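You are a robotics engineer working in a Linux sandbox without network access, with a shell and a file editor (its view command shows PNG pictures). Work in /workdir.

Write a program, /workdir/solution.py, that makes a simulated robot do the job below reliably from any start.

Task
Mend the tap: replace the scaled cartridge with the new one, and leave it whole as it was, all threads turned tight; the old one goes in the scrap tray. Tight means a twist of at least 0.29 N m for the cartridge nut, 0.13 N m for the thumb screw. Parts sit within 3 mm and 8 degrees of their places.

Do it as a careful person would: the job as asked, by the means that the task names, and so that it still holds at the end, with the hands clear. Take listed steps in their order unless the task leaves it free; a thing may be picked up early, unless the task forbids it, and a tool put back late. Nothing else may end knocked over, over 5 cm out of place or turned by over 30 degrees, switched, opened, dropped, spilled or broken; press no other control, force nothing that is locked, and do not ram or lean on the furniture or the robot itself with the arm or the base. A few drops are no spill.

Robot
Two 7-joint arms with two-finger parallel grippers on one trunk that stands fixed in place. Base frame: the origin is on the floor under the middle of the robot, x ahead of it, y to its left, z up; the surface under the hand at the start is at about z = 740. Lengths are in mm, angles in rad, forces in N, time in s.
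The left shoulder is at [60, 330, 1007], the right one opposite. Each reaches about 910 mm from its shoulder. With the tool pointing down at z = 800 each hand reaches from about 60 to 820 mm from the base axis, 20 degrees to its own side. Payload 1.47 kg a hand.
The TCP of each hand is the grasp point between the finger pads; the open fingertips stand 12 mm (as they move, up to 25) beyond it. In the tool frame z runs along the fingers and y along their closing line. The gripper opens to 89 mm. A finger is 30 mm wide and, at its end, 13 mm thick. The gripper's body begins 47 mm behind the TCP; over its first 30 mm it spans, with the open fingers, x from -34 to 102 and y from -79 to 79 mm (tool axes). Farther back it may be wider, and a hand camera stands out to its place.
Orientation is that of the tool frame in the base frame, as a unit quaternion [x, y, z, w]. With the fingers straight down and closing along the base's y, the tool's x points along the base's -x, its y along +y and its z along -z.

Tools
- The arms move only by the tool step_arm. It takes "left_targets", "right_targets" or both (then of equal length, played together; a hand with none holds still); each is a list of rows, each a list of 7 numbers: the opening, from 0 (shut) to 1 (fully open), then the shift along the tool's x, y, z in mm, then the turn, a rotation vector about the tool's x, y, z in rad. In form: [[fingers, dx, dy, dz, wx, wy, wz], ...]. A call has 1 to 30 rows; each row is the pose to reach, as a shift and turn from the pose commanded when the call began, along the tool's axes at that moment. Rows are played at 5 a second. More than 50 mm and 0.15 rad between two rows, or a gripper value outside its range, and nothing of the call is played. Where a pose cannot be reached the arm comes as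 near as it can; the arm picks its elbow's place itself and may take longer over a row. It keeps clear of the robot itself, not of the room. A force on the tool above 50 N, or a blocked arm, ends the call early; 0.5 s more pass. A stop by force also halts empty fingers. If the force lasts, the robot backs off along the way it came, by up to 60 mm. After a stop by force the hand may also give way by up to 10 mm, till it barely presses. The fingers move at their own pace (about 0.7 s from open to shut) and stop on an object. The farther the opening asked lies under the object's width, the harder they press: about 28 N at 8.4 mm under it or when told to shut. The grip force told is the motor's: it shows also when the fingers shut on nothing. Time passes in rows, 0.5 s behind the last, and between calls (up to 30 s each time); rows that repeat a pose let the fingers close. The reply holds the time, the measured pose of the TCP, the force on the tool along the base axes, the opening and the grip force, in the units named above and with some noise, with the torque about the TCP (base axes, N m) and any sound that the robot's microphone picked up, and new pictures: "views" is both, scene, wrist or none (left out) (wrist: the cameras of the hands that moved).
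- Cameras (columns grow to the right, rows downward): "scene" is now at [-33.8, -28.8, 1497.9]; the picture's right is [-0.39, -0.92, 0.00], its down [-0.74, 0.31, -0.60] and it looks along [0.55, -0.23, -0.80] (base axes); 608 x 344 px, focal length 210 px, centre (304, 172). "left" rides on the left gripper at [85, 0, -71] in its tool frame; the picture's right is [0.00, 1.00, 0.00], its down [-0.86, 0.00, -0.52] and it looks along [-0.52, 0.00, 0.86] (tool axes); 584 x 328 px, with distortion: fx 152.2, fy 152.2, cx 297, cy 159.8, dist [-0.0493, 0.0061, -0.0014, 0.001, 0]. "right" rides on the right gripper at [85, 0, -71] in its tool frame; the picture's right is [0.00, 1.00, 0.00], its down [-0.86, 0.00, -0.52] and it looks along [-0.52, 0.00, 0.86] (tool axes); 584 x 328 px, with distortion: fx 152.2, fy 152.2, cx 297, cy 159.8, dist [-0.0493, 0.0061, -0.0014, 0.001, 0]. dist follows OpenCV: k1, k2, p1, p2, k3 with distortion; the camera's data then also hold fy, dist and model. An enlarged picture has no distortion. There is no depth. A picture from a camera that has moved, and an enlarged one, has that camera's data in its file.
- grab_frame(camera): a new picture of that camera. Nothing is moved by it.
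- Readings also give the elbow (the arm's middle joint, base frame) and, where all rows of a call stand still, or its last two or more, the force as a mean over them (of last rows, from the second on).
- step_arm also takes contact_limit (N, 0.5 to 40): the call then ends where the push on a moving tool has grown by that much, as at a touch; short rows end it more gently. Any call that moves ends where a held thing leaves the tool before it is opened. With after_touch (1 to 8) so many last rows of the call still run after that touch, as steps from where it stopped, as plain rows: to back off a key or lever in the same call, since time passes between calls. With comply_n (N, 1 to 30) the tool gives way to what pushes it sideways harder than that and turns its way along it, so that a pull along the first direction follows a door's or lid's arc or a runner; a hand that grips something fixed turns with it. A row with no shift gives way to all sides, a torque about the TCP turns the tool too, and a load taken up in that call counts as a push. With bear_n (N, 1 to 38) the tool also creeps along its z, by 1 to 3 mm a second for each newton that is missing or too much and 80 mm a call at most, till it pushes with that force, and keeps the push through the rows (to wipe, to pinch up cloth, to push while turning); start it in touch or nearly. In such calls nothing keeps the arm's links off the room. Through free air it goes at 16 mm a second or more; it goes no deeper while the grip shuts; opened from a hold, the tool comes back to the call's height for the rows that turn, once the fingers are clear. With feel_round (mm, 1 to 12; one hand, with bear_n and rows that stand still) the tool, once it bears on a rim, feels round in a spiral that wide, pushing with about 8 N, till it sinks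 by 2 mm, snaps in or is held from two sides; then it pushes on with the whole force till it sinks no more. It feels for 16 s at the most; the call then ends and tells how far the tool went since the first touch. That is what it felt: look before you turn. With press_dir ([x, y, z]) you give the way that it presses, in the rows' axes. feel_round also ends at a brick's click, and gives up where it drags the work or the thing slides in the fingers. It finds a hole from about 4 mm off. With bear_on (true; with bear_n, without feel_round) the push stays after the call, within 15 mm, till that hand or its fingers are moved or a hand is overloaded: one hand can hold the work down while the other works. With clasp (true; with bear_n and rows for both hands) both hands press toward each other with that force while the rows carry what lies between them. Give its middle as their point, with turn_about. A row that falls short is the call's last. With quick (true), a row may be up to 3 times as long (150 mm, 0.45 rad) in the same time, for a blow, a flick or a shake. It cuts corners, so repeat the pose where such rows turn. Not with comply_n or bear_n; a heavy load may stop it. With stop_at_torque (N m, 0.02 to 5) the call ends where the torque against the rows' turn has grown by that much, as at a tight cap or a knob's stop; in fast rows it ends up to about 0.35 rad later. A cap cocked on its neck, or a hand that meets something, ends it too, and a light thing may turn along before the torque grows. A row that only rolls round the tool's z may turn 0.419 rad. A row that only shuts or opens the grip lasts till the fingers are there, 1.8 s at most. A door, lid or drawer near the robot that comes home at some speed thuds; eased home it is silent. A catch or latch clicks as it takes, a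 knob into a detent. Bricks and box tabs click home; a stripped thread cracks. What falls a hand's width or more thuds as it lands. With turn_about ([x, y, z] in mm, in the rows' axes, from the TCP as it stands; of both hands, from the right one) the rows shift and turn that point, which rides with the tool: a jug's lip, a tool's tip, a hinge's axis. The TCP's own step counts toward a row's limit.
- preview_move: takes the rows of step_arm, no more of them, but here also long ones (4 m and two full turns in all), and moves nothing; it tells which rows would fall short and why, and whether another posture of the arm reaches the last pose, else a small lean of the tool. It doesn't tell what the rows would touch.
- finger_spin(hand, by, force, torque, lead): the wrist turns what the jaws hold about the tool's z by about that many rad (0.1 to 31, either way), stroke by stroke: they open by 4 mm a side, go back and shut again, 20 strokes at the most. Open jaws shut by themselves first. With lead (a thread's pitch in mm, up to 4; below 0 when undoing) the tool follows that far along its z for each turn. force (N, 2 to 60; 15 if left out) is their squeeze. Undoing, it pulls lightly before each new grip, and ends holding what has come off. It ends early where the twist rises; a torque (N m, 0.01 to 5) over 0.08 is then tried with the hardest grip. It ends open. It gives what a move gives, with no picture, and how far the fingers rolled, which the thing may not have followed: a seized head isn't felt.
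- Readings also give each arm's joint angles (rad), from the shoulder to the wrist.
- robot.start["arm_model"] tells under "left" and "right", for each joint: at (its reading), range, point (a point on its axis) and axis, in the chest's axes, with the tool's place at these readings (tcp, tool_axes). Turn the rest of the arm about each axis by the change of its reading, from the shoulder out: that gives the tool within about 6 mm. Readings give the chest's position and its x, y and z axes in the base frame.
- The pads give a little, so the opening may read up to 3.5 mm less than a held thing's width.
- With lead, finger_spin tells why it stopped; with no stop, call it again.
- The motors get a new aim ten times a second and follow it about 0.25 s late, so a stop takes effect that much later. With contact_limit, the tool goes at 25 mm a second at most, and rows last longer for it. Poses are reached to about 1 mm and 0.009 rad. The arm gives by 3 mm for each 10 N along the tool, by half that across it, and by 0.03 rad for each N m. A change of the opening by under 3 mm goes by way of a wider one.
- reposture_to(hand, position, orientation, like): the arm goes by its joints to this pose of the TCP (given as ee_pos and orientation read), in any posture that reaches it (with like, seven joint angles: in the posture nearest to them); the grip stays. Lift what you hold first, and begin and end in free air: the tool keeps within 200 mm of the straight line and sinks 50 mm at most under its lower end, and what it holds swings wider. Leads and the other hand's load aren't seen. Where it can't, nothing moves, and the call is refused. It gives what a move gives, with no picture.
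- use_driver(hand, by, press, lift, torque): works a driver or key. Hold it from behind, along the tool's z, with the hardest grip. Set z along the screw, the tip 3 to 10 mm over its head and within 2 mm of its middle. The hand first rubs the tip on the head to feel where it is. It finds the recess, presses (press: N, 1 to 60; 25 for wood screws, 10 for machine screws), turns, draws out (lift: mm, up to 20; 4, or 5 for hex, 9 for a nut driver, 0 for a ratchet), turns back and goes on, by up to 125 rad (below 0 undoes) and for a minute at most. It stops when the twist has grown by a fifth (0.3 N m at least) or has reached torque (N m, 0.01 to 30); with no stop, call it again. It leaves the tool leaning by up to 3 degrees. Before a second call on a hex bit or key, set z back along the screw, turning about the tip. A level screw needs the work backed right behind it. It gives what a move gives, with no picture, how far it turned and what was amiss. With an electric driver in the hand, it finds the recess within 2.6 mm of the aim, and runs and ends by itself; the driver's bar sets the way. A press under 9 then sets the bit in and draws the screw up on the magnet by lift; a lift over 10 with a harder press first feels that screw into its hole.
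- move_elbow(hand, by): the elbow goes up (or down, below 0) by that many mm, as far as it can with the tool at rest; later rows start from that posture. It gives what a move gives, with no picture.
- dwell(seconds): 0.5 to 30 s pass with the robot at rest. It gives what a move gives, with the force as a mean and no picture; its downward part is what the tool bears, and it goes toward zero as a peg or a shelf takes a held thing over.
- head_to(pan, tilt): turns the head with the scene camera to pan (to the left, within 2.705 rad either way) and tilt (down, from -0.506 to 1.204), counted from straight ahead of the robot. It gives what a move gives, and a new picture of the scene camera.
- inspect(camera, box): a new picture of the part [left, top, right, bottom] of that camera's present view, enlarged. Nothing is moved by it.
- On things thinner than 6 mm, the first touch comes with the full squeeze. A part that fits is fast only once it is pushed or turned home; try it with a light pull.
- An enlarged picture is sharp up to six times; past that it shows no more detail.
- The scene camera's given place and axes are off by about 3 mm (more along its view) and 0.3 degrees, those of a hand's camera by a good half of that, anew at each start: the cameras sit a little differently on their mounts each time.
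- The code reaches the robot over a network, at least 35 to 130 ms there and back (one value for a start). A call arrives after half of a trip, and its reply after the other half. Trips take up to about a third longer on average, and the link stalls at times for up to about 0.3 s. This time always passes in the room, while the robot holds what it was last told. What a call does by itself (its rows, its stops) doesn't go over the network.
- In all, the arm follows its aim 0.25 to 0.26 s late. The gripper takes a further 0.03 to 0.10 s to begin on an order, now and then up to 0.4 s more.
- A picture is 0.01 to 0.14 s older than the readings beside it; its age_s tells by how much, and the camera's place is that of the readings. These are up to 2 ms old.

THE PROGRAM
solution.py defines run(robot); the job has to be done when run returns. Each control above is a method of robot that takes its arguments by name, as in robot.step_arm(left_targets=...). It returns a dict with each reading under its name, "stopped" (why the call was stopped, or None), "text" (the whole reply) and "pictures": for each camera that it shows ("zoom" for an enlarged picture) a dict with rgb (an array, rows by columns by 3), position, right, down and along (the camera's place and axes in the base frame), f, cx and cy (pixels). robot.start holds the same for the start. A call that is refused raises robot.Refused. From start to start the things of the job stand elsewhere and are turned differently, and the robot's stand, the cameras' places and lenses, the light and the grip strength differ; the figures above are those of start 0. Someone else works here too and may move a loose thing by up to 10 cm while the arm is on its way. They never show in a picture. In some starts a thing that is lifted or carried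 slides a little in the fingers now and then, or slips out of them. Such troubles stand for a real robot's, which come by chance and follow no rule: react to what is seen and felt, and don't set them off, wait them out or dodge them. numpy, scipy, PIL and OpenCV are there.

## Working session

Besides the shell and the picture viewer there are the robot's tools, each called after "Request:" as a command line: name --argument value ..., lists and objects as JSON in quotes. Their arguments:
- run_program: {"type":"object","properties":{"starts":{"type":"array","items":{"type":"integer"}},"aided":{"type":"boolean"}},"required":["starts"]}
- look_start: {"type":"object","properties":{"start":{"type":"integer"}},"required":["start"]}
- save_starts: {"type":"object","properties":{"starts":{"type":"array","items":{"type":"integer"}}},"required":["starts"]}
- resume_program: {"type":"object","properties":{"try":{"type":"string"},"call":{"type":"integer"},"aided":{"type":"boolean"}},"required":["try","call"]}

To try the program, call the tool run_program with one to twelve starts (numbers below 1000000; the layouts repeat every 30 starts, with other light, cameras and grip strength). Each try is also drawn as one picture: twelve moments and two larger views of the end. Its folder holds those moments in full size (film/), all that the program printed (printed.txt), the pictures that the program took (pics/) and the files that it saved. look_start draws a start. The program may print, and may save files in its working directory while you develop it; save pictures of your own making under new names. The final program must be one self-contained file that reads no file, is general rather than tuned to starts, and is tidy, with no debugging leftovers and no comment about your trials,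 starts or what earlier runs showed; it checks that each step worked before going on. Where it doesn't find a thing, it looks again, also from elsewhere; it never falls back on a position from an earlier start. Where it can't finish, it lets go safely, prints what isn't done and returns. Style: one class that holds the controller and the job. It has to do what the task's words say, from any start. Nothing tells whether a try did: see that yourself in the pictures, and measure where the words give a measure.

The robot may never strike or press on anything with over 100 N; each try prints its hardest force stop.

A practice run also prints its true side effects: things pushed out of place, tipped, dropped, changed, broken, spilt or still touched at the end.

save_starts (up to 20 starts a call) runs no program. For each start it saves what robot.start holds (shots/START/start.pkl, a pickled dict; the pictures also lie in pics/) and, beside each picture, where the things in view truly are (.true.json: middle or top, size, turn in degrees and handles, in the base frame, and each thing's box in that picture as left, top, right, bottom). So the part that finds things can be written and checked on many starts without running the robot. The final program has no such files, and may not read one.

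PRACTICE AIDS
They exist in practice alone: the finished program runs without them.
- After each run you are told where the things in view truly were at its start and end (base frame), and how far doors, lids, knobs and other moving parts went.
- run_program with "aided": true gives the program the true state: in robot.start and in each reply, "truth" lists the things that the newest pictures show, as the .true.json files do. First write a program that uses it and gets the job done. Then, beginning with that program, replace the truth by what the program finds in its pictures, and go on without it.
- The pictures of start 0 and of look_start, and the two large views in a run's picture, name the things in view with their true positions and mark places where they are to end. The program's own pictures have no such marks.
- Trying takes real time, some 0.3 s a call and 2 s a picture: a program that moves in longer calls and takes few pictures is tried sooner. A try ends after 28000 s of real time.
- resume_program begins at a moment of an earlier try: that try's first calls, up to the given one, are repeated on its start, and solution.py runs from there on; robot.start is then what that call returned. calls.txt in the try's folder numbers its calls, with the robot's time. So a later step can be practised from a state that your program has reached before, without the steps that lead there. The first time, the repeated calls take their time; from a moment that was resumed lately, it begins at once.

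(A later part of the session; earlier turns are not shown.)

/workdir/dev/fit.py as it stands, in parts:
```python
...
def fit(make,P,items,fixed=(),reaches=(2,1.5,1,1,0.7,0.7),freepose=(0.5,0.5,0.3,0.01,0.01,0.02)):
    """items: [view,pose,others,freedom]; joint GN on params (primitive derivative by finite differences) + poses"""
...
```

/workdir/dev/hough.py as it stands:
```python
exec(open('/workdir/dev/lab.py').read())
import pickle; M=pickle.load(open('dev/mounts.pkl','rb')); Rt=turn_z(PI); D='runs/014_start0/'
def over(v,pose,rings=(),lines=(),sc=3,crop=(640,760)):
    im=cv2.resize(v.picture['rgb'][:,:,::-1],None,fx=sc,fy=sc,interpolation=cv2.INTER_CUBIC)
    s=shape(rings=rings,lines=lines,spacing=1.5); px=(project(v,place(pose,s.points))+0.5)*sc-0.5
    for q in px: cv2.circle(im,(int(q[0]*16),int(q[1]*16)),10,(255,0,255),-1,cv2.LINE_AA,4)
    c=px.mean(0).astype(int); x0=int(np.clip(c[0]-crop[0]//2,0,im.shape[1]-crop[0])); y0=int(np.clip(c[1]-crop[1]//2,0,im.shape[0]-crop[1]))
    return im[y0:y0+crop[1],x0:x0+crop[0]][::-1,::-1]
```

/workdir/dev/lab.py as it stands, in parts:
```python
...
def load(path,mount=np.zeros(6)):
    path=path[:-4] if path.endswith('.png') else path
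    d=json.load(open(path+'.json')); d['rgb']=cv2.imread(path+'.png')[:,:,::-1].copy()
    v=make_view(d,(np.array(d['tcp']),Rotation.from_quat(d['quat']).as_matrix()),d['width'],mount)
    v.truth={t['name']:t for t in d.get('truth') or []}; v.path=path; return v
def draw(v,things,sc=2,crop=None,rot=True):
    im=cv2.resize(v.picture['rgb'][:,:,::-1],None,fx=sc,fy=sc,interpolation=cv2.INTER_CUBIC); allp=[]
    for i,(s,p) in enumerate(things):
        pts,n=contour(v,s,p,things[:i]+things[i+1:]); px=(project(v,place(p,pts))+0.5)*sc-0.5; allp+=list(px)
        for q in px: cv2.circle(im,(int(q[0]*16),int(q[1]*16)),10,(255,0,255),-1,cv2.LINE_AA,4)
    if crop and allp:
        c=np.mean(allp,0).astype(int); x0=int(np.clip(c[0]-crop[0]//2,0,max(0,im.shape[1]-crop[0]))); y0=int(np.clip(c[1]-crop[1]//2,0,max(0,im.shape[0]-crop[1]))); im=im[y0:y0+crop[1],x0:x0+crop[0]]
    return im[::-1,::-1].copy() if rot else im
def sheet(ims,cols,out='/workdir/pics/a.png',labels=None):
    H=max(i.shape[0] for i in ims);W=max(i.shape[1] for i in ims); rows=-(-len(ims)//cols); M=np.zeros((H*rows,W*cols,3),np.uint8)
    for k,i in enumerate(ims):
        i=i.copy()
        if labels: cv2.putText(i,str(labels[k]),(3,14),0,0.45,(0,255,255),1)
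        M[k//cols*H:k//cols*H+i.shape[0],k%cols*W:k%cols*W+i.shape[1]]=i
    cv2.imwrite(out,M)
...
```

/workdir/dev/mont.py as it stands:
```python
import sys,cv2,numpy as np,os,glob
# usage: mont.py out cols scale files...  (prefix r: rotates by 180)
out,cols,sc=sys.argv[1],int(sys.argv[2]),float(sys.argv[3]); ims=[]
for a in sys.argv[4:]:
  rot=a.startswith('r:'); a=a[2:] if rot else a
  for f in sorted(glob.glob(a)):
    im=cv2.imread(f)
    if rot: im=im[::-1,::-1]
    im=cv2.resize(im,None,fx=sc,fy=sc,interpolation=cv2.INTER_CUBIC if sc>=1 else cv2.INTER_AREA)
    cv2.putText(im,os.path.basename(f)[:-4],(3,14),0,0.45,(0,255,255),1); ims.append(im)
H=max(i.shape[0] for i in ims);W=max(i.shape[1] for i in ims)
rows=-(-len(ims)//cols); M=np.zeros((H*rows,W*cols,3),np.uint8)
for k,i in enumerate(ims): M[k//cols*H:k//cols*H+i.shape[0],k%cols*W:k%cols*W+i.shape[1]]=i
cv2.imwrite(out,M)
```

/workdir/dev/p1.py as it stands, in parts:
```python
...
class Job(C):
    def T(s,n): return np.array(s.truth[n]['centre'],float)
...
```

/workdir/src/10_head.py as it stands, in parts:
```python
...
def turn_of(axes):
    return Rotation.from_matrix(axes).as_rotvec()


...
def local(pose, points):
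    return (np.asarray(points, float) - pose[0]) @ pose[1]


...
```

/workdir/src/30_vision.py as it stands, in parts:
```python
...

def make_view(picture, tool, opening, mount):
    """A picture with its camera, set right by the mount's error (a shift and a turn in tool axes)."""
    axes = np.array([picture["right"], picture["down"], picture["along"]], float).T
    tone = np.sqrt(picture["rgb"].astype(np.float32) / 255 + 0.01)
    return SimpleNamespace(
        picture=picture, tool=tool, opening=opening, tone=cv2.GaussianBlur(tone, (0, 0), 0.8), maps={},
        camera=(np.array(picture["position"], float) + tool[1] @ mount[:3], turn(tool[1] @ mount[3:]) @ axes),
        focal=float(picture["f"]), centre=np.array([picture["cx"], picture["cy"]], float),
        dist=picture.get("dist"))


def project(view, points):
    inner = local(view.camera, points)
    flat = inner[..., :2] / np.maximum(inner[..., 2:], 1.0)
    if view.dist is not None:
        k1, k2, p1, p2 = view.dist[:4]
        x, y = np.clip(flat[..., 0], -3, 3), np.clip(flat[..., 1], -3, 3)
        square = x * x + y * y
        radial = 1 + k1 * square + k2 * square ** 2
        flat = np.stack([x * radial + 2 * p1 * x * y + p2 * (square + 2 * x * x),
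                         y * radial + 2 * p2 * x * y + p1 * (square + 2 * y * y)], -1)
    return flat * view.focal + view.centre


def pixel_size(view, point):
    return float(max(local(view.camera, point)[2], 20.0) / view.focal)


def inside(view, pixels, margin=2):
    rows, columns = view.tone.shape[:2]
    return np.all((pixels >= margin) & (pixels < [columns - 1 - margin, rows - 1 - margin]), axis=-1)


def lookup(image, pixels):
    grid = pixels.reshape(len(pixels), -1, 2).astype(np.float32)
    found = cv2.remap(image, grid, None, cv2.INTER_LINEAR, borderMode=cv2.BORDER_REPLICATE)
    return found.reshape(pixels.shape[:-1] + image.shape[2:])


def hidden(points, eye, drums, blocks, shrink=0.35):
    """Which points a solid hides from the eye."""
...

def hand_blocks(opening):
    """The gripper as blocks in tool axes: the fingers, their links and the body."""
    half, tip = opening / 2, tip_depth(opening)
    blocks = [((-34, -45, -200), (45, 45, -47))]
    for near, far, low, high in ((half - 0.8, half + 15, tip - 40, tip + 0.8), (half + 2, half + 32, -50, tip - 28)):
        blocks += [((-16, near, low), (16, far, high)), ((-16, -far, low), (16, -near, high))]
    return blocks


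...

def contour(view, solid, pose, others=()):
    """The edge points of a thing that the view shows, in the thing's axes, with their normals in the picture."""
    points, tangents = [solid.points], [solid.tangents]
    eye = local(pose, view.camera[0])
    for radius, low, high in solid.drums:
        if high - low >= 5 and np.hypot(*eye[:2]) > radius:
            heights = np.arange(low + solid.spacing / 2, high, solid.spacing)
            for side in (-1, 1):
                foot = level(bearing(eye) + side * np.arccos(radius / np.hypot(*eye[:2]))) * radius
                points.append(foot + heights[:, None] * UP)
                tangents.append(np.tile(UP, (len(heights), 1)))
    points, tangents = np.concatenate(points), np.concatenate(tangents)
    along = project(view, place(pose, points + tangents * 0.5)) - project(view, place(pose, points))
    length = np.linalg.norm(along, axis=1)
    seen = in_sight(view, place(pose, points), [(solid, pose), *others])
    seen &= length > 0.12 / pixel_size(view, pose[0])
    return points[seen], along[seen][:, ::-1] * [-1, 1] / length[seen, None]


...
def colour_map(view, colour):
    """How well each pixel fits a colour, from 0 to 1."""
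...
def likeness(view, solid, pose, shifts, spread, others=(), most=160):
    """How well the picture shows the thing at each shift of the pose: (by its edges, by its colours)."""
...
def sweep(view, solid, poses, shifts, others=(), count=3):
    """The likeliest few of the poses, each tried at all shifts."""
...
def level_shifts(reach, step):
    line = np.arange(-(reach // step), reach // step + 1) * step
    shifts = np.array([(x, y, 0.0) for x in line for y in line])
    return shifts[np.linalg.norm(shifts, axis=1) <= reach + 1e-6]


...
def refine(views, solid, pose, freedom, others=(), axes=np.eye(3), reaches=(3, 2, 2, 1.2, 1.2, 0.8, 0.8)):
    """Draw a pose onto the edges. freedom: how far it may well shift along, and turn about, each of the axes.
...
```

```bash
cd /workdir && cat > dev/t3.py <<'E'
exec(open('/workdir/dev/lab.py').read())
import pickle
N=np.array([[0,1,0],[-0.8556,0,-0.5178],[-0.5178,0,0.8556]])
for h in ('left','right'):
  R=[]
  for s in range(30):
    d=pickle.load(open(f'shots/{s}/start.pkl','rb')); j=d['pictures'][h]; T=(np.array(d[h+'_ee_pos']),Rotation.from_quat(d[h+'_orientation']).as_matrix()); ax=np.array([j['right'],j['down'],j['along']]).T
    Tc=(T[0],ax@N)
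    R.append(np.r_[local(T,j['position']),local(Tc,j['position']),1000*turn_of(T[1].T@ax@N)])
  R=np.array(R); print(R.mean(0),R.std(0))
for s in (2,3):
  for f in sorted(glob.glob(f'runs/015_start{s}/v*.json'))[:12]:
    j=json.load(open(f)); T=(np.array(j['tcp']),Rotation.from_quat(j['quat']).as_matrix()); ax=np.array([j['right'],j['down'],j['along']]).T
    print(f[-18:],j['tcp'],local((T[0],ax@N),j['position']),1000*turn_of(T[1].T@ax@N),j['age_s'])
m=d['arm_model']['left']; P=np.array(m['point']); print(np.linalg.norm(P[2]-P[1]),np.linalg.norm(P[3]-P[1]),np.linalg.norm(P[4]-P[3]),P[4]-m['tcp'],m['tool_axes'])
print(d['arm_model']['right'])
E
python3 dev/t3.py
```

```text
[ 85.06  -0.13 -70.54  85.13  -0.12 -70.48   0.19   0.77  -0.36] [0.43 0.44 0.17 0.44 0.46 0.18 0.98 1.33 1.14]
[ 85.05  -0.03 -70.25  85.12  -0.02 -70.18   0.26   0.83  -0.32] [0.24 0.22 0.2  0.22 0.22 0.22 0.93 1.34 1.16]
2/v000_survey.json [359.7, 59.9, 1150.1] [ 85.41   0.71 -70.39] [ 0.71  1.39 -0.2 ] 0.036
2/v001_survey.json [359.7, 59.9, 1150.1] [ 85.41   0.81 -70.28] [ 0.76  1.47 -0.25] 0.05
art2/v002_tap.json [446.8, 50.0, 949.7] [ 85.32   0.81 -70.27] [-0.48  1.61 -0.94] 0.036
art2/v003_tap.json [446.6, 50.3, 935.1] [ 85.44   0.74 -70.36] [-0.68  1.75 -1.16] 0.021
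art2/v004_tap.json [446.3, 50.5, 934.7] [ 84.55   0.3  -70.62] [ 0.3  -0.07  0.51] 0.026
art2/v005_tap.json [446.5, 50.5, 934.6] [ 85.07  -0.49 -70.35] [-0.34  1.52  0.24] 0.021
art2/v006_tap.json [446.5, 49.8, 935.6] [ 85.77  -0.28 -70.75] [0.54 0.89 0.8 ] 0.049
2/v007_socket.json [288.8, 261.6, 899.9] [ 84.88   0.82 -70.35] [ 0.96  0.53 -1.82] 0.023
2/v008_socket.json [288.8, 261.6, 899.9] [ 84.87   0.82 -70.36] [ 0.98  0.37 -1.81] 0.026
art2/v009_new.json [311.7, 196.4, 900.1] [ 85.11   0.6  -70.42] [ 0.58  0.25 -0.81] 0.027
v010_held_new.json [311.7, 195.8, 949.4] [ 84.47   0.11 -70.52] [-1.69  0.62 -1.25] 0.029
art2/v011_new.json [312.3, 195.5, 862.8] [ 84.42   0.11 -70.37] [-0.29 -1.66  0.28] 0.035
3/v000_survey.json [359.9, 59.0, 1149.9] [ 84.35   0.15 -70.07] [ 1.81 -0.77 -1.62] 0.032
3/v001_survey.json [359.9, 59.0, 1149.9] [ 84.34   0.21 -70.19] [ 2.31 -0.99 -1.64] 0.052
art3/v002_tap.json [597.0, -0.4, 950.0] [ 84.55  -0.1  -69.78] [-0.6  -0.86 -1.17] 0.036
art3/v003_tap.json [596.2, -0.4, 934.3] [ 84.34  -0.01 -70.29] [ 0.34 -1.   -1.35] 0.039
art3/v004_tap.json [596.8, 0.1, 934.9] [ 85.3   -0.53 -70.19] [ 0.73  1.93 -0.83] 0.049
art3/v005_tap.json [596.6, 0.5, 934.7] [ 86.03   0.15 -70.32] [0.45 2.36 0.57] 0.029
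art3/v006_tap.json [597.2, 0.6, 934.9] [ 85.24   1.17 -70.89] [-2.84 -1.01  0.03] 0.049
3/v007_socket.json [457.4, 218.2, 899.3] [ 84.28  -0.55 -70.9 ] [ 2.06 -1.09 -1.32] 0.037
3/v008_socket.json [457.4, 218.2, 899.3] [ 84.23  -0.48 -71.02] [ 2.24 -1.29 -1.25] 0.023
art3/v009_new.json [601.8, 244.6, 899.7] [ 84.62  -0.41 -70.62] [ 0.81 -0.64 -1.49] 0.031
v010_held_new.json [602.0, 245.2, 949.9] [ 85.19  -1.07 -70.31] [-0.26  1.75 -0.24] 0.022
art3/v011_new.json [602.6, 246.3, 876.8] [ 85.68  -0.24 -70.29] [-0.39  0.82 -0.75] 0.049
292.9930715904388 297.70137722220903 351.1757537188466 [-69.8 -30.  246.8] [[-1.0, -0.0004, 0.0001], [-0.0004, 1.0, 0.0], [-0.0001, 0.0, -1.0]]
{'at': [0.17541, 0.08255, 0.35727, 1.5495, -0.02932, 1.51477, -2.60839], 'range': [[-3.05433, 3.05433], [-2.02458, 2.05949], [-3.05433, 3.05433], [-0.05236, 3.15905], [-3.05433, 3.05433], [-1.65806, 3.10669], [-3.05433, 3.05433]], 'point': [[60.0, -330.0, 0.0], [60.0, -330.0, 0.0], [83.8, -325.8, 292.0], [128.8, -299.1, 288.0], [428.2, -125.0, 346.1], [428.2, -125.0, 346.1], [493.6, -86.4, 249.1]], 'axis': [[0.0, 0.0, 1.0], [-0.1746, 0.9846, 0.0], [0.0811, 0.0144, 0.9966], [-0.5068, 0.8616, 0.0288], [0.8598, 0.5076, -0.056], [-0.5084, 0.8611, -0.0004], [0.0001, -0.0004, -1.0]], 'slides': [False, False, False, False, False, False, False], 'tcp': [493.7, -86.5, 99.3], 'tool_axes': [[-1.0, -0.0001, -0.0001], [-0.0001, 1.0, -0.0004], [0.0001, -0.0004, -1.0]]}
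```

```bash
cd /workdir && python3 - <<'E'
import json,glob,numpy as np
for s in range(30):
    T={}
    for f in glob.glob(f'shots/{s}/pics/*.true.json')+glob.glob(f'runs/015_start{s}/v*.json'):
        j=json.load(open(f))
        for t in j.get('things') or j.get('truth') or []: T.setdefault(t['name'],t)
    c=np.array(T['cover dome']['centre']); l=T.get('tap leaflet'); b=T.get('tap kit board'); n=T['new cartridge']
    k=''
    if b:
        a=np.radians(b['yaw']); sk=np.array(b['centre'][:2])+np.array([[np.cos(a),-np.sin(a)],[np.sin(a),np.cos(a)]])@[72,-38]; k='sock %s L%d R%d'%(sk.astype(int),np.hypot(*(sk-[60,330])),np.hypot(*(sk-[60,-330])))
    print(s,'L%d'%np.hypot(c[0]-60,c[1]-330),(np.array(n['centre'])-c)[:2],k,l and ((np.array(l['centre'])-c)[:2].tolist(),l['size'],l['yaw'],l['foot_top_z']))
E
python3 dev/mont.py pics/a.png 3 1 r:runs/015_start{1,2,9}/v000_survey.png r:runs/015_start{2,9,20}/v004_tap.png
```

```text
0 L649 [-30. 155.]  None
1 L699 [-24. 256.] sock [608 100] L594 R697 ([253.0, -35.0], [420.0, 193.0, 265.0], -89.0, [740.0, 1005.0])
2 L477 [-135.  146.] sock [290 259] L241 R633 ([207.0, -53.0], [420.0, 193.0, 265.0], -85.0, [740.0, 1005.0])
3 L630 [  5. 245.] sock [458 215] L414 R675 ([240.0, 7.0], [420.0, 193.0, 265.0], -91.0, [740.0, 1005.0])
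4 L687 [ 70. 313.] sock [504 131] L487 R640 ([239.0, 26.0], [420.0, 193.0, 265.0], -97.0, [740.0, 1005.0])
5 L542 [-63. 258.] sock [362 174] L340 R588 ([253.0, -37.0], [420.0, 193.0, 265.0], -89.0, [740.0, 1005.0])
6 L630 [-92. 321.] sock [460 169] L431 R640 None
7 L579 [ 17. 393.] sock [417  96] L426 R556 ([243.0, -42.0], [420.0, 193.0, 265.0], -83.0, [740.0, 1005.0])
8 L508 [ 68. 375.] sock [323 203] L292 R595 ([217.0, -43.0], [420.0, 193.0, 265.0], -96.0, [740.0, 1005.0])
9 L547 [-108.  299.] sock [438 200] L400 R651 ([217.0, 92.0], [420.0, 193.0, 265.0], -91.0, [740.0, 1005.0])
10 L588 [ 59. 207.]  None
11 L547 [-98. 387.] sock [453 178] L421 R642 ([226.0, 65.0], [420.0, 193.0, 265.0], -84.0, [740.0, 1005.0])
12 L657 [-115.  181.] sock [456  95] L461 R581 None
13 L687 [-127.  318.] sock [449 115] L444 R591 None
14 L630 [ 70. 309.] sock [551 171] L516 R701 None
15 L519 [-71. 147.] sock [426 228] L380 R667 ([189.0, 113.0], [420.0, 193.0, 265.0], -91.0, [740.0, 1005.0])
16 L617 [  8. 281.] sock [516 135] L496 R652 None
17 L561 [-115.   82.] sock [445 220] L400 R672 ([178.0, 124.0], [420.0, 193.0, 265.0], -89.0, [740.0, 1005.0])
18 L542 [  2. 280.] sock [349 175] L328 R582 ([185.0, 106.0], [420.0, 193.0, 265.0], -87.0, [740.0, 1005.0])
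19 L538 [ 79. 367.] sock [397 257] L344 R677 ([229.0, 29.0], [420.0, 193.0, 265.0], -89.0, [740.0, 1005.0])
20 L542 [-32.  83.] sock [290 109] L319 R496 ([209.0, -40.0], [420.0, 193.0, 265.0], -93.0, [740.0, 1005.0])
21 L547 [-33. 352.] sock [347 154] L336 R563 None
22 L649 [-81. 187.] sock [454 127] L443 R604 None
23 L649 [-111.  353.] sock [393  54] L432 R509 None
24 L519 [50. 98.] sock [454 218] L409 R676 ([243.0, 69.0], [420.0, 193.0, 265.0], -93.0, [740.0, 1005.0])
25 L542 [-43. 203.] sock [347 133] L348 R545 None
26 L508 [ 89. 302.] sock [363 207] L327 R617 ([244.0, 1.0], [420.0, 193.0, 265.0], -88.0, [740.0, 1005.0])
27 L617 [-27. 284.] sock [484 103] L481 R606 None
28 L538 [-86. 279.] sock [444 273] L388 R715 ([203.0, 111.0], [420.0, 193.0, 265.0], -80.0, [740.0, 1005.0])
29 L450 [ 14. 279.] sock [405 266] L350 R688 ([228.0, 48.0], [420.0, 193.0, 265.0], -91.0, [740.0, 1005.0])
```

View /workdir/pics/a.png

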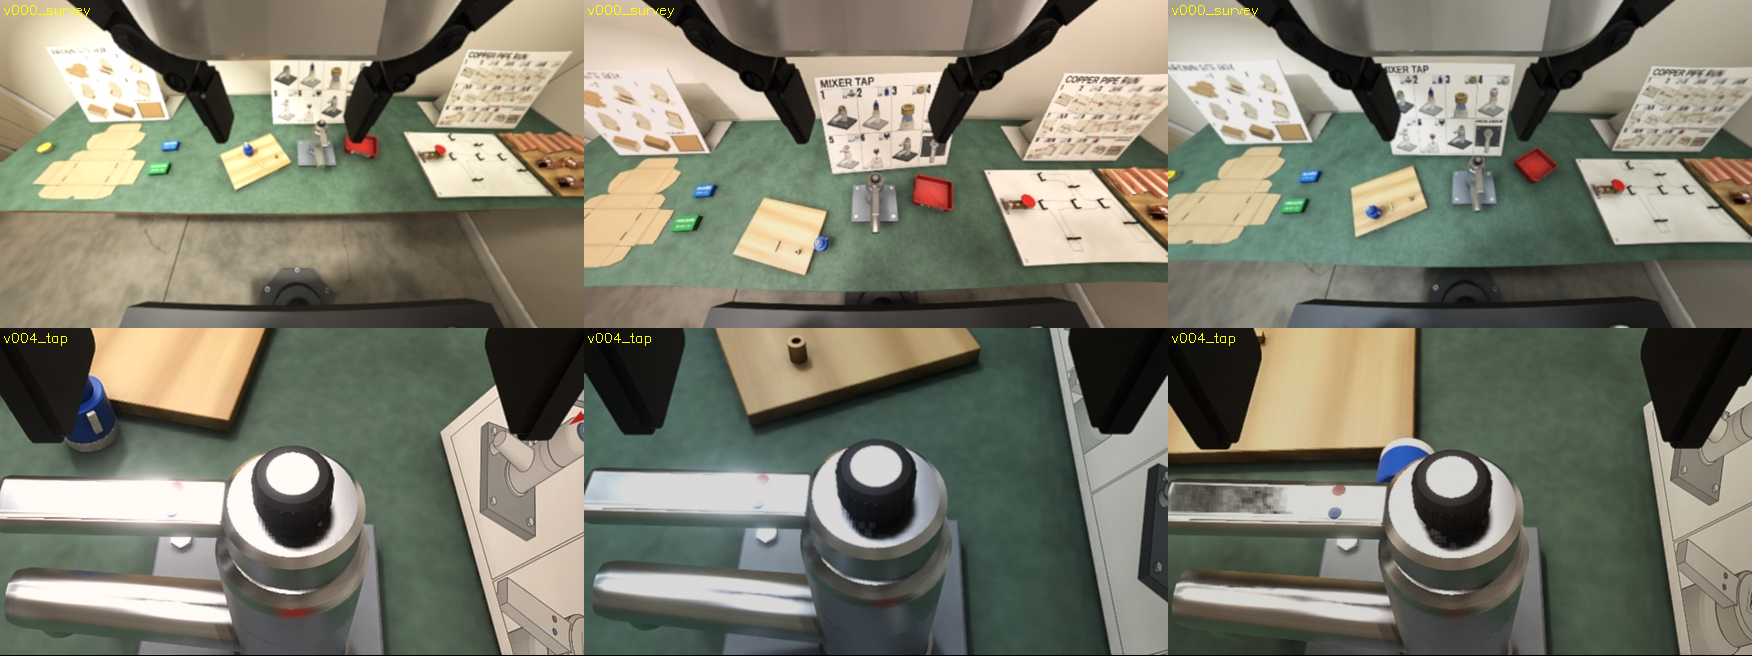

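```bash
cd /workdir && cat > src/10_head.py <<'E'
"""Replace the cartridge of a mixer tap, with two arms and their hand cameras.

Lengths are in mm and angles in rad. A pose is a pair (origin, axes). Each thing has its origin in
the middle of its underside, z up its axis and x toward its key, arm or spout. A stance is a pose of
the hand as six numbers: position, tilt about the base's x and y, and a yaw that counts whole turns.
"""
from types import SimpleNamespace

import cv2
import numpy as np
from scipy.optimize import least_squares
from scipy.spatial.transform import Rotation

PI = np.pi
UP = np.array([0.0, 0.0, 1.0])
FINGERS_DOWN = np.diag([-1.0, 1.0, -1.0])
FULL_OPENING = 88.7


# ---------------------------------------------------------------- geometry

def turn(vector):
    return Rotation.from_rotvec(vector).as_matrix()


def turn_y(angle):
    return turn([0, angle, 0])


def turn_z(angle):
    return turn([0, 0, angle])


def turn_of(axes):
    return Rotation.from_matrix(axes).as_rotvec()


def wrap(angle):
    return (angle + PI) % (2 * PI) - PI


def at(point, z):
    return np.array([point[0], point[1], z], float)


def level(angle):
    return np.array([np.cos(angle), np.sin(angle), 0.0])


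def bearing(vector):
    return float(np.arctan2(vector[1], vector[0]))


def apart(a, b):
    """The distance of two points as seen from above."""
    return float(np.hypot(a[0] - b[0], a[1] - b[1]))


def place(pose, points):
    return np.asarray(points, float) @ pose[1].T + pose[0]


def local(pose, points):
    return (np.asarray(points, float) - pose[0]) @ pose[1]


def chain(outer, inner):
    return place(outer, inner[0]), outer[1] @ inner[1]


def inverse(pose):
    return -pose[0] @ pose[1], pose[1].T


def raised(pose, height):
    return pose[0] + UP * height, pose[1]


def spun(pose, angle):
    return pose[0], pose[1] @ turn_z(angle)


def lean(pose):
    """The angle between a thing's axis and the vertical."""
    return float(np.arccos(np.clip(pose[1][2, 2], -1, 1)))


def tilt_to(direction):
    """The least turn that takes the vertical to a direction."""
    axis = np.cross(UP, direction)
    return axis / max(np.linalg.norm(axis), 1e-9) * np.arccos(np.clip(direction[2], -1, 1))


def righted(pose):
    return pose[0], turn(-tilt_to(pose[1][:, 2])) @ pose[1]


def pose_of(stance):
    return stance[:3].copy(), turn(at(stance[3:5], 0)) @ turn_z(stance[5]) @ FINGERS_DOWN


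def stance_of(pose, near_yaw):
    tilt = tilt_to(-pose[1][:, 2])
    yaw = bearing(-(turn(-tilt) @ pose[1])[:, 0])
    return np.array([*pose[0], *tilt[:2], near_yaw + wrap(yaw - near_yaw)])


def between(start, end, stride):
    """Stances from one to another within the limits of a row; a long way begins and ends gently."""
    change = end - start
    shift, tilt = np.linalg.norm(change[:3]), np.linalg.norm(change[3:5])
    count = max(shift / stride, tilt / 0.1, 1.0)
    rolling = apart(start, end) < 0.01 and tilt < 1e-4 and shift < 6
    count = int(np.ceil(max(count, abs(change[5]) / 0.41 if rolling else np.hypot(tilt, change[5]) / 0.14)))
    steps = np.r_[0.5, np.ones(max(count - 1, 1)), 0.5, 0.2] if shift > 25 and stride > 10 else np.ones(count)
    return [start + change * share for share in np.cumsum(steps) / steps.sum()]


def tip_depth(opening):
    """How far the fingertips stand beyond the TCP."""
    return float(np.interp(opening, [0, 11, 22, 31, 40, 49, 58, 71, FULL_OPENING],
                           [24.5, 25.3, 25.2, 24.9, 24.2, 23.2, 21.6, 18.5, 12.3]))


E
cat > src/20_shapes.py <<'E'
# ---------------------------------------------------------------- shapes

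def grid_on(low, high, spacing):
    """Points on the faces of a block."""
    lines = [np.linspace(a, b, max(2, int(np.ceil((b - a) / spacing)) + 1)) for a, b in zip(low, high)]
    points = np.stack(np.meshgrid(*lines), -1).reshape(-1, 3)
    return points[np.any(np.isclose(points, low) | np.isclose(points, high), axis=1)]


def circle(radius, z, spacing, least):
    angles = np.linspace(0, 2 * PI, max(least, int(2 * PI * radius / spacing)), endpoint=False)
    return np.array([level(angle) * radius + UP * z for angle in angles])


def shape(drums=(), blocks=(), rings=(), lines=(), spots=(), spacing=1.5):
    """Sample the edges and the coloured surfaces of a thing.

    drums: (radius, low, high, colour), about the axis; blocks: (low corner, high corner, colour);
    rings: (x, y, z, radius); lines: (from, to); spots: (radius, z, colour), on level faces.
    """
    points, tangents, patches = [], [], []
    for x, y, z, radius in rings:
        ring = circle(radius, 0, spacing, 12)
        points += list(ring + [x, y, z])
        tangents += list(np.cross(UP, ring) / radius)
    for start, end in np.array(lines, float).reshape(-1, 2, 3):
        length = np.linalg.norm(end - start)
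        count = max(2, int(length / spacing))
        points += [start + (end - start) * (i + 0.5) / count for i in range(count)]
        tangents += [(end - start) / length] * count
    for radius, low, high, colour in drums:
        heights = np.linspace(low, high, max(3, int((high - low) / 4) + 2))[1:-1]
        patches += [(circle(radius, z, 4, 8), colour) for z in heights]
    for low, high, colour in blocks:
        faces = grid_on(low, high, min(3 * spacing, np.sort(np.subtract(high, low))[1] / 3))
        patches.append((faces[np.sum(np.isclose(faces, low) | np.isclose(faces, high), axis=1) == 1], colour))
    patches += [(circle(radius, z, 4, 8), colour) for radius, z, colour in spots]
    skin = [(point, colour) for patch, colour in patches if colour for point in patch]
    points = np.array(points)
    middle = (points.min(0) + points.max(0)) / 2
    return SimpleNamespace(
        drums=[drum[:3] for drum in drums], blocks=[block[:2] for block in blocks], spacing=spacing,
        points=points, tangents=np.array(tangents), middle=middle, size=np.linalg.norm(points - middle, axis=1).max(),
        skin=np.array([point for point, _ in skin]).reshape(-1, 3), colours=np.array([colour for _, colour in skin]))


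def rims(*pairs):
    return [(0, 0, z, radius) for radius, z in pairs]


def outline(low, high, z):
    corners = [(low[0], low[1], z), (high[0], low[1], z), (high[0], high[1], z), (low[0], high[1], z)]
    return [(corners[i - 1], corners[i]) for i in range(4)]


def frame(low, high):
    uprights = [((x, y, low[2]), (x, y, high[2])) for x in (low[0], high[0]) for y in (low[1], high[1])]
    return outline(low, high, low[2]) + outline(low, high, high[2]) + uprights


STEM = (-4.4, -4.4, 51.0), (4.4, 4.4, 66.0)
KEY = (17.0, -2.5, 18.0), (19.8, 2.5, 33.0)
LEVER_ARM = (19.0, -8.4, 9.0), (87.0, 8.4, 15.7)
LEVER_HOLE = (-4.8, -4.8), (4.8, 4.8)
PLATE = (-44.6, -69.6, 0.0), (74.5, 69.6, 15.0)
BOLTS = np.array([(x, y, 18.3) for x in (-31.4, 60.7) for y in (-56.0, 56.0)])
BOARD = (-110.0, -85.0, 0.0), (110.0, 85.0, 13.0)
TRAY = (-58.5, -48.5, 0.0), (58.5, 48.5, 30.0)
LEAFLET = (-3.0, -210.0, 0.0), (0.0, 210.0, 297.0)
LEAFLET_LEAN = 0.47
SOCKET_ON_BOARD = np.array([72.0, -37.6, 14.0])
SCREW_IN_SOCKET = 2.0


def cartridge(body, trim):
    return shape(drums=[(17.0, 0.0, 7.0, trim), (17.0, 7.0, 37.3, body), (12.0, 37.3, 51.0, body)],
                 blocks=[(*STEM, trim), (*KEY, None)], lines=frame(*STEM),
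                 rings=rims((17.0, 0.5), (17.0, 7.0), (16.8, 37.2), (12.0, 37.3), (11.7, 50.8), (2.6, 66.0)),
                 spots=[(14.5, 37.3, body), (9.0, 51.0, body)])


def tray():
    (x0, y0, _), (x1, y1, top) = TRAY
    walls = [((x0, y0, 0), (x1, y1, 4)), ((x0, y0, 0), (x0 + 2, y1, top)), ((x1 - 2, y0, 0), (x1, y1, top)),
             ((x0, y0, 0), (x1, y0 + 2, top)), ((x0, y1 - 2, 0), (x1, y1, top))]
    return shape(blocks=[(*wall, "red") for wall in walls], lines=outline(*TRAY, top), spacing=4.0)


SHAPES = {
    "screw": shape(drums=[(2.5, 0.0, 13.3, None), (11.0, 13.3, 23.0, "dark"), (9.5, 23.0, 25.0, None)],
                   rings=rims((2.5, 0.0), (11.0, 13.4), (11.0, 22.9), (7.0, 25.0)),
                   spots=[(4.0, 25.0, "pale"), (8.5, 25.0, "dark"), (7.0, 13.3, "dark")], spacing=1.0),
    "lever": shape(drums=[(20.9, 0.0, 14.1, None), (18.5, 14.1, 17.0, None)], blocks=[(*LEVER_ARM, "metal")],
                   rings=rims((20.9, 0.0), (20.9, 14.1), (18.5, 17.0)) + [(33.9, y, 15.8, 2.0) for y in (-4.0, 4.0)],
                   lines=outline(*LEVER_HOLE, 17.0) + outline(*LEVER_HOLE, 0.0) + frame(*LEVER_ARM),
                   spots=[(14.0, 17.0, "metal"), (14.0, 0.0, "metal")]),
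    "dome": shape(drums=[(25.0, 0.0, 29.6, None), (20.3, 29.6, 34.2, None), (13.0, 34.2, 35.6, None)],
                  rings=rims((25.0, 0.0), (23.3, 0.0), (25.0, 29.6), (20.3, 34.2), (12.8, 35.6)),
                  spots=[(16.5, 35.2, "metal")]),
    "nut": shape(drums=[(22.7, 0.0, 21.0, None), (21.7, 21.0, 22.0, None)],
                 rings=rims((22.7, 0.2), (20.0, 0.0), (22.7, 21.0), (21.7, 22.0), (12.6, 22.0)),
                 spots=[(15.5, 22.0, "brass"), (19.0, 22.0, "brass")]),
    "new": cartridge("blue", "pale"),
    "old": cartridge("brass", "brass"),
    "socket": shape(drums=[(6.2, 0.0, 14.6, None)], rings=rims((6.2, 0.0), (6.2, 14.6), (3.2, 14.6)), spacing=0.7),
    "board": shape(blocks=[(*BOARD, "brass")], lines=frame(*BOARD), spacing=6.0),
    "tray": tray(),
    "leaflet": shape(blocks=[(*LEAFLET, "pale")], lines=frame(*LEAFLET), spacing=10.0),
    "body": shape(drums=[(25.0, 15.0, 88.0, None), (20.0, 88.0, 101.0, None)],
                  blocks=[(*PLATE, "metal"), ((0, -13, 35), (115, 13, 90), None)],
                  rings=[(*bolt, 5.6) for bolt in BOLTS], lines=frame(*PLATE), spacing=2.5),
}
STEM_SHAPE = shape(blocks=[(*STEM, None)], lines=frame(*STEM), spacing=0.7)
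KEY_SHAPE = shape(blocks=[(*KEY, "pale")], lines=frame(*KEY), spacing=0.7)


def distance_to(solid, points):
    """How far points, in the thing's axes, lie outside it; below 0 within."""
    gaps = [np.stack([np.hypot(points[:, 0], points[:, 1]) - radius,
                      np.maximum(low - points[:, 2], points[:, 2] - high)], 1) for radius, low, high in solid.drums]
    gaps += [np.maximum(np.subtract(low, points), np.subtract(points, high)) for low, high in solid.blocks]
    return np.min([np.linalg.norm(np.maximum(gap, 0), axis=1) + np.minimum(gap.max(1), 0) for gap in gaps], axis=0)


def finger_blocks(opening):
    """The fingers and their links as blocks in tool axes."""
    half, tip, blocks = opening / 2, tip_depth(opening), []
    for near, far, low, high in ((half, half + 14, tip - 45, tip), (half + 2, half + 22, tip - 45, tip - 14),
                                 (half + 2, half + 34, -75, tip - 32)):
        blocks += [((-15, near, low), (15, far, high)), ((-15, -far, low), (15, -near, high))]
    return blocks


def hand_points(opening):
    """Points on the fingers, the gripper's body, the camera and the wrist, in tool axes."""
    bulk = [((-34, -45, -100), (34, 45, -47)), ((0, -35, -110), (102, 35, -50)), ((-48, -48, -250), (48, 48, -100))]
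    return np.concatenate([grid_on(*block, 7.5) for block in finger_blocks(opening)]
                          + [grid_on(*block, 16) for block in bulk])


E
python3 - <<'E'
s=open('/workdir/src/30_vision.py').read()
a=s.index('def make_view'); b=s.index('def project')
s=s[:a]+'''def lens_of(picture):
    return SimpleNamespace(focal=float(picture["f"]), centre=np.array([picture["cx"], picture["cy"]], float),
                           dist=picture.get("dist"), size=np.array(picture["rgb"].shape[1::-1]))


def camera_axes(picture):
    return np.array([picture["right"], picture["down"], picture["along"]], float).T


def make_view(picture, tool, opening, mount):
    view = lens_of(picture)
    view.picture, view.tool, view.opening, view.maps = picture, tool, opening, {}
    view.tone = cv2.GaussianBlur(np.sqrt(picture["rgb"].astype(np.float32) / 255 + 0.01), (0, 0), 0.8)
    remount(view, mount)
    return view


def remount(view, mount):
    """Set the view's camera by its mount: its place on the tool, and the turn by which its given axes are off."""
    view.camera = place(view.tool, mount[:3]), turn(view.tool[1] @ mount[3:]) @ camera_axes(view.picture)


'''+s[b:]
s=s.replace('''    rows, columns = view.tone.shape[:2]
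    return np.all((pixels >= margin) & (pixels < [columns - 1 - margin, rows - 1 - margin]), axis=-1)''','''    return np.all((pixels >= margin) & (pixels < view.size - 1 - margin), axis=-1)''')
a=s.index('def hand_blocks'); b=s.index('def contour')
s=s[:a]+'''def unhidden(points, eye, things):
    """Which points none of the things, (shape, pose) pairs, hides from the eye."""
    seen = np.ones(len(points), bool)
    for solid, pose in things:
        seen &= ~hidden(local(pose, points), local(pose, eye), solid.drums, solid.blocks)
    return seen


def in_sight(view, points, things=()):
    """Which points are in the picture and behind neither the gripper nor any of the things."""
    eye, gripper = view.camera[0], finger_blocks(view.opening) + [((-34, -45, -200), (45, 45, -47))]
    return (inside(view, project(view, points)) & (local(view.camera, points)[:, 2] > 10) & unhidden(points, eye, things)
            & ~hidden(local(view.tool, points), local(view.tool, eye), (), gripper, -0.8))


'''+s[b:]
s=s.rstrip()+'''


def spot(views, solid, poses, shifts, freedom, others=(), axes=np.eye(3), count=3):
    """The best fit, with its score, among the poses and their shifts."""
    reach = max(3.0, 3 * pixel_size(views[0], poses[0][0]))
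    reaches = reach * np.array([1, 0.7, 0.7, 0.4, 0.4, 0.27, 0.27])
    return max((refine(views, solid, pose, freedom, others, axes, reaches)
                for pose in sweep(views[0], solid, poses, shifts, others, count)), key=lambda fit: fit[1])


def turn_to_key(views, pose, others):
    """Spin a cartridge's pose to its square stem and then to its key; the score tells how clear the key is."""
    others = [(SHAPES["new"], spun(pose, PI + bearing(local(pose, views[-1].camera[0])))), *others]
    poses = [spun(pose, angle) for angle in np.arange(0, PI / 2, 0.08)]
    stem = spot(views[::-1], STEM_SHAPE, poses, np.zeros((1, 3)), (0.4, 0.4, 0.2, 0, 0, 0.1), others, count=4)[0]
    fits = []
    for quarter in range(4):
        turned = spun((pose[0], stem[1]), quarter * PI / 2)
        score = max(refine([view], KEY_SHAPE, turned, (0.5, 0.5, 0.5, 0, 0, 0), others, reaches=(1.5, 1))[1]
                    for view in views)
        fits.append((turned, score))
    return max(fits, key=lambda fit: fit[1])


def seen_from_above(view, image, grid):
    """An image of the view laid onto a level grid of points; zero where the view doesn't show them."""
    seen = in_sight(view, grid.reshape(-1, 3)).reshape(grid.shape[:2] + (1,) * (image.ndim - 2))
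    return lookup(image, project(view, grid)) * seen


def changes(view, earlier, grid):
    """How much a view differs from an earlier one from the same place, from 0 to 1, on a level grid."""
    now, then = (seen_from_above(each, each.tone, grid) for each in (view, earlier))
    both = (now[..., 0] > 0) & (then[..., 0] > 0)
    gain = np.median(then[both] / now[both], axis=0)
    return np.clip(np.linalg.norm(now * gain - then, axis=2) * both / 0.15 - 0.35, 0, 1).astype(np.float32)


def peaks(weights, grid, size, count):
    """The points of the grid about which the weights gather in patches of about that radius."""
    cells = size / apart(grid[0, 0], grid[0, 1])
    heap = cv2.GaussianBlur(weights, (0, 0), 0.5 * cells) - 0.8 * cv2.GaussianBlur(weights, (0, 0), 1.5 * cells)
    found = []
    while len(found) < count and heap.max() > 0.06:
        row, column = np.unravel_index(np.argmax(heap), heap.shape)
        found.append(grid[row, column])
        cv2.circle(heap, (int(column), int(row)), int(1.4 * cells), 0, -1)
    return found


'''
open('/workdir/src/30_vision.py','w').write(s)
s=open('/workdir/dev/lab.py').read()
s=s.replace("""v=make_view(d,(np.array(d['tcp']),Rotation.from_quat(d['quat']).as_matrix()),d['width'],mount)""","""T=(np.array(d['tcp']),Rotation.from_quat(d['quat']).as_matrix())
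    mount=np.array(d['mount']) if 'mount' in d else np.r_[local(T,d['position'])+mount[:3],mount[3:]]
    v=make_view(d,T,d['width'],mount)""")
open('/workdir/dev/lab.py','w').write(s)
E
cat > dev/t4.py <<'E'
exec(open('/workdir/dev/fit.py').read())
import time
def grid_of(x0,x1,y0,y1,z,step): return np.array([[(x,y,z) for x in np.arange(x0,x1,step)] for y in np.arange(y0,y1,step)],float)
ims=[]
for s in starts:
    v=load(f'runs/015_start{s}/v001_survey'); T={}
    for f in sorted(glob.glob(f'runs/015_start{s}/v*.json')):
        for t in json.load(open(f))['truth']: T.setdefault(t['name'],t)
    t0=time.time(); c=np.array(T['cover dome']['centre'])
    sh=grid_of(-230,230,-330,330,0,7).reshape(-1,3)
    poses=[(np.array([520,0,740.]),turn_z(PI+a)) for a in np.arange(-3,4)*0.15]
    p,sc=spot([v],SHAPES['body'],poses,sh,(10,10,0,0,0,.2),count=4); out=f'{s} body {p[0][:2]-c[:2]} {wrap(bearing(p[1][:,0])-PI):.2f} {sc:.2f} {time.time()-t0:.1f}s'; th=[(SHAPES['body'],p)]; tap=p
    g=grid_of(p[0][0]-330,p[0][0]+260,p[0][1]-500,p[0][1]+600,755,4)
    for n,col,tn in (('board','brass','tap kit board'),('tray','red','scrap tray')):
        S=SHAPES[n]; r=[]; t0=time.time()
        for q in peaks(seen_from_above(v,colour_map(v,col),g),g,S.size*0.8,3):
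            r.append(spot([v],S,[(at(q,740),turn_z(a)) for a in np.arange(0,PI,0.1)],level_shifts(S.size*0.4,S.size/20),(10,10,0,0,0,.2),th))
        p,sc=max(r,key=lambda f:f[1]); th.append((S,p)); out+=f' | {n} {p[0][:2]-T[tn]["centre"][:2] if tn in T else p[0]} {np.round([x[1] for x in r],2)} {time.time()-t0:.1f}s'
    poses=[chain(tap,(np.array([-140,-30,0.]),turn_z(a)@turn_y(-LEAFLET_LEAN))) for a in np.arange(-4,5)*0.05]
    p,sc=spot([v],SHAPES['leaflet'],poses,grid_of(-80,80,-170,170,0,6).reshape(-1,3),(10,10,0,0,0,.1),th); th.append((SHAPES['leaflet'],p))
    out+=f' | leaf {p[0][:2]-T["tap leaflet"]["centre"][:2]} {sc:.2f}'
    print(out); ims.append(draw(v,th,sc=1))
sheet(ims,3)
E
python3 dev/t4.py
```

```text
1 body [-4.62 -0.84] 0.01 0.63 2.1s | board [-3.63 -2.52] [0.28 0.7  0.13] 1.5s | tray [-10.16   1.24] [0.7  0.26 0.12] 1.3s | leaf [-98.74  -2.88] 0.86
2 body [-2.25 -0.78] 0.01 0.67 1.7s | board [-3.73 -2.04] [0.55 0.26 0.1 ] 1.3s | tray [-2.78  1.6 ] [0.8  0.23 0.25] 1.2s | leaf [-95.17  -8.5 ] 0.81
3 body [ 4.07 -5.21] -0.00 0.49 1.5s | board [ 2.28 -4.87] [0.65 0.33 0.21] 1.3s | tray [2.31 2.05] [0.6  0.19 0.26] 1.2s | leaf [-87.45  -0.21] 0.83
4 body [ 9.38 -3.48] -0.00 0.39 1.5s | board [ 4.86 -1.71] [0.44 0.37 0.46] 1.5s | tray [ 0.59 -0.51] [0.77 0.2  0.25] 1.4s | leaf [-88.46  11.55] 0.86
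5 body [-1.03  0.68] -0.00 0.64 1.8s | board [-0.43  1.69] [0.46 0.19] 1.0s | tray [-0.72  3.89] [0.87 0.34 0.24] 1.4s | leaf [-94.11  -0.69] 0.82
7 body [-1.85  1.67] 0.00 0.72 1.6s | board [-1.11  0.98] [0.49 0.1 ] 1.0s | tray [-3.7   5.13] [0.78 0.24 0.17] 1.3s | leaf [-95.62  -9.15] 0.94
9 body [ 1.98 -2.82] 0.00 0.72 1.5s | board [ 5.72 -2.32] [0.54 0.12 0.04] 1.1s | tray [-1.7  -1.54] [0.79 0.31 0.16] 1.3s | leaf [-91.58  -2.57] 0.82
11 body [-3.09 -3.64] 0.00 0.77 1.6s | board [-6.44 -5.72] [0.47 0.19 0.07] 1.2s | tray [-5.69 -0.69] [0.81 0.19 0.18] 1.3s | leaf [-96.18 -15.44] 0.80
17 body [-0.62 -1.67] 0.00 0.74 1.5s | board [ 0.17 -0.53] [0.47 0.26 0.12] 1.3s | tray [-3.7  0. ] [0.83 0.22 0.2 ] 1.3s | leaf [-88.41  -2.11] 0.48
19 body [ 3.8  -0.23] 0.00 0.74 1.5s | board [2.84 4.2 ] [0.44 0.37 0.17] 1.1s | tray [2.17 0.92] [0.67 0.2  0.16] 1.1s | leaf [-88.1   -3.74] 0.89
20 body [-1.86 -0.54] 0.00 0.56 1.8s | board [ 0.55 -1.25] [0.43 0.24 0.11] 1.0s | tray [0.03 1.42] [0.79 0.24 0.18] 1.3s | leaf [-96.38   2.67] 0.78
24 body [-3.48  0.  ] 0.01 0.70 1.9s | board [-3.42 -0.15] [0.47 0.25 0.19] 1.2s | tray [-2.73  3.63] [0.82 0.19 0.17] 1.3s | leaf [-97.34   4.63] 0.88
```

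```bash
cd /workdir && cat > dev/t5.py <<'E'
exec(open('/workdir/dev/fit.py').read())
ims=[]
for s in (4,7,17,19):
    v=load(f'runs/015_start{s}/v001_survey')
    m=np.dstack([colour_map(v,'blue'),colour_map(v,'green'),colour_map(v,'brass')]); ims.append((m[::-1,::-1]*255).astype(np.uint8))
    hsv=cv2.cvtColor(v.picture['rgb'].astype(np.float32)/255,cv2.COLOR_RGB2HSV)
    b=json.load(open(f'runs/015_start{s}/v007_socket.json')); b=[t for t in b['truth'] if t['name']=='tap kit board'][0]
    p=(at(b['centre'],740),turn_z(np.radians(b['yaw']))); p,sc=refine([v],SHAPES['board'],p,(10,10,0,0,0,.1),reaches=(6,4,3,2,2))
    print(sc,likeness(v,SHAPES['board'],p,np.zeros((1,3)),1),np.percentile(lookup(hsv,project(v,place(p,SHAPES['board'].skin))[:,None])[:,0],[10,50,90],axis=0).ravel())
    ims.append(draw(v,[(SHAPES['board'],p)],sc=3,crop=(584,327)))
sheet(ims,2)
E
python3 dev/t5.py
```

```text
0.650527617250978 (array([0.69], dtype=float32), array([0.85], dtype=float32)) [45.59  0.2   0.99 53.13  0.31  1.   60.    0.4   1.  ]
0.5089751438006215 (array([0.69], dtype=float32), array([0.59], dtype=float32)) [43.19  0.16  0.92 53.4   0.22  0.93 69.02  0.32  0.95]
0.7200307601041068 (array([0.7], dtype=float32), array([0.96], dtype=float32)) [37.11  0.25  0.93 40.68  0.32  0.99 48.61  0.38  1.  ]
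0.4953338158441437 (array([0.69], dtype=float32), array([0.53], dtype=float32)) [43.77  0.15  0.9  54.31  0.21  0.9  70.06  0.31  0.93]
```

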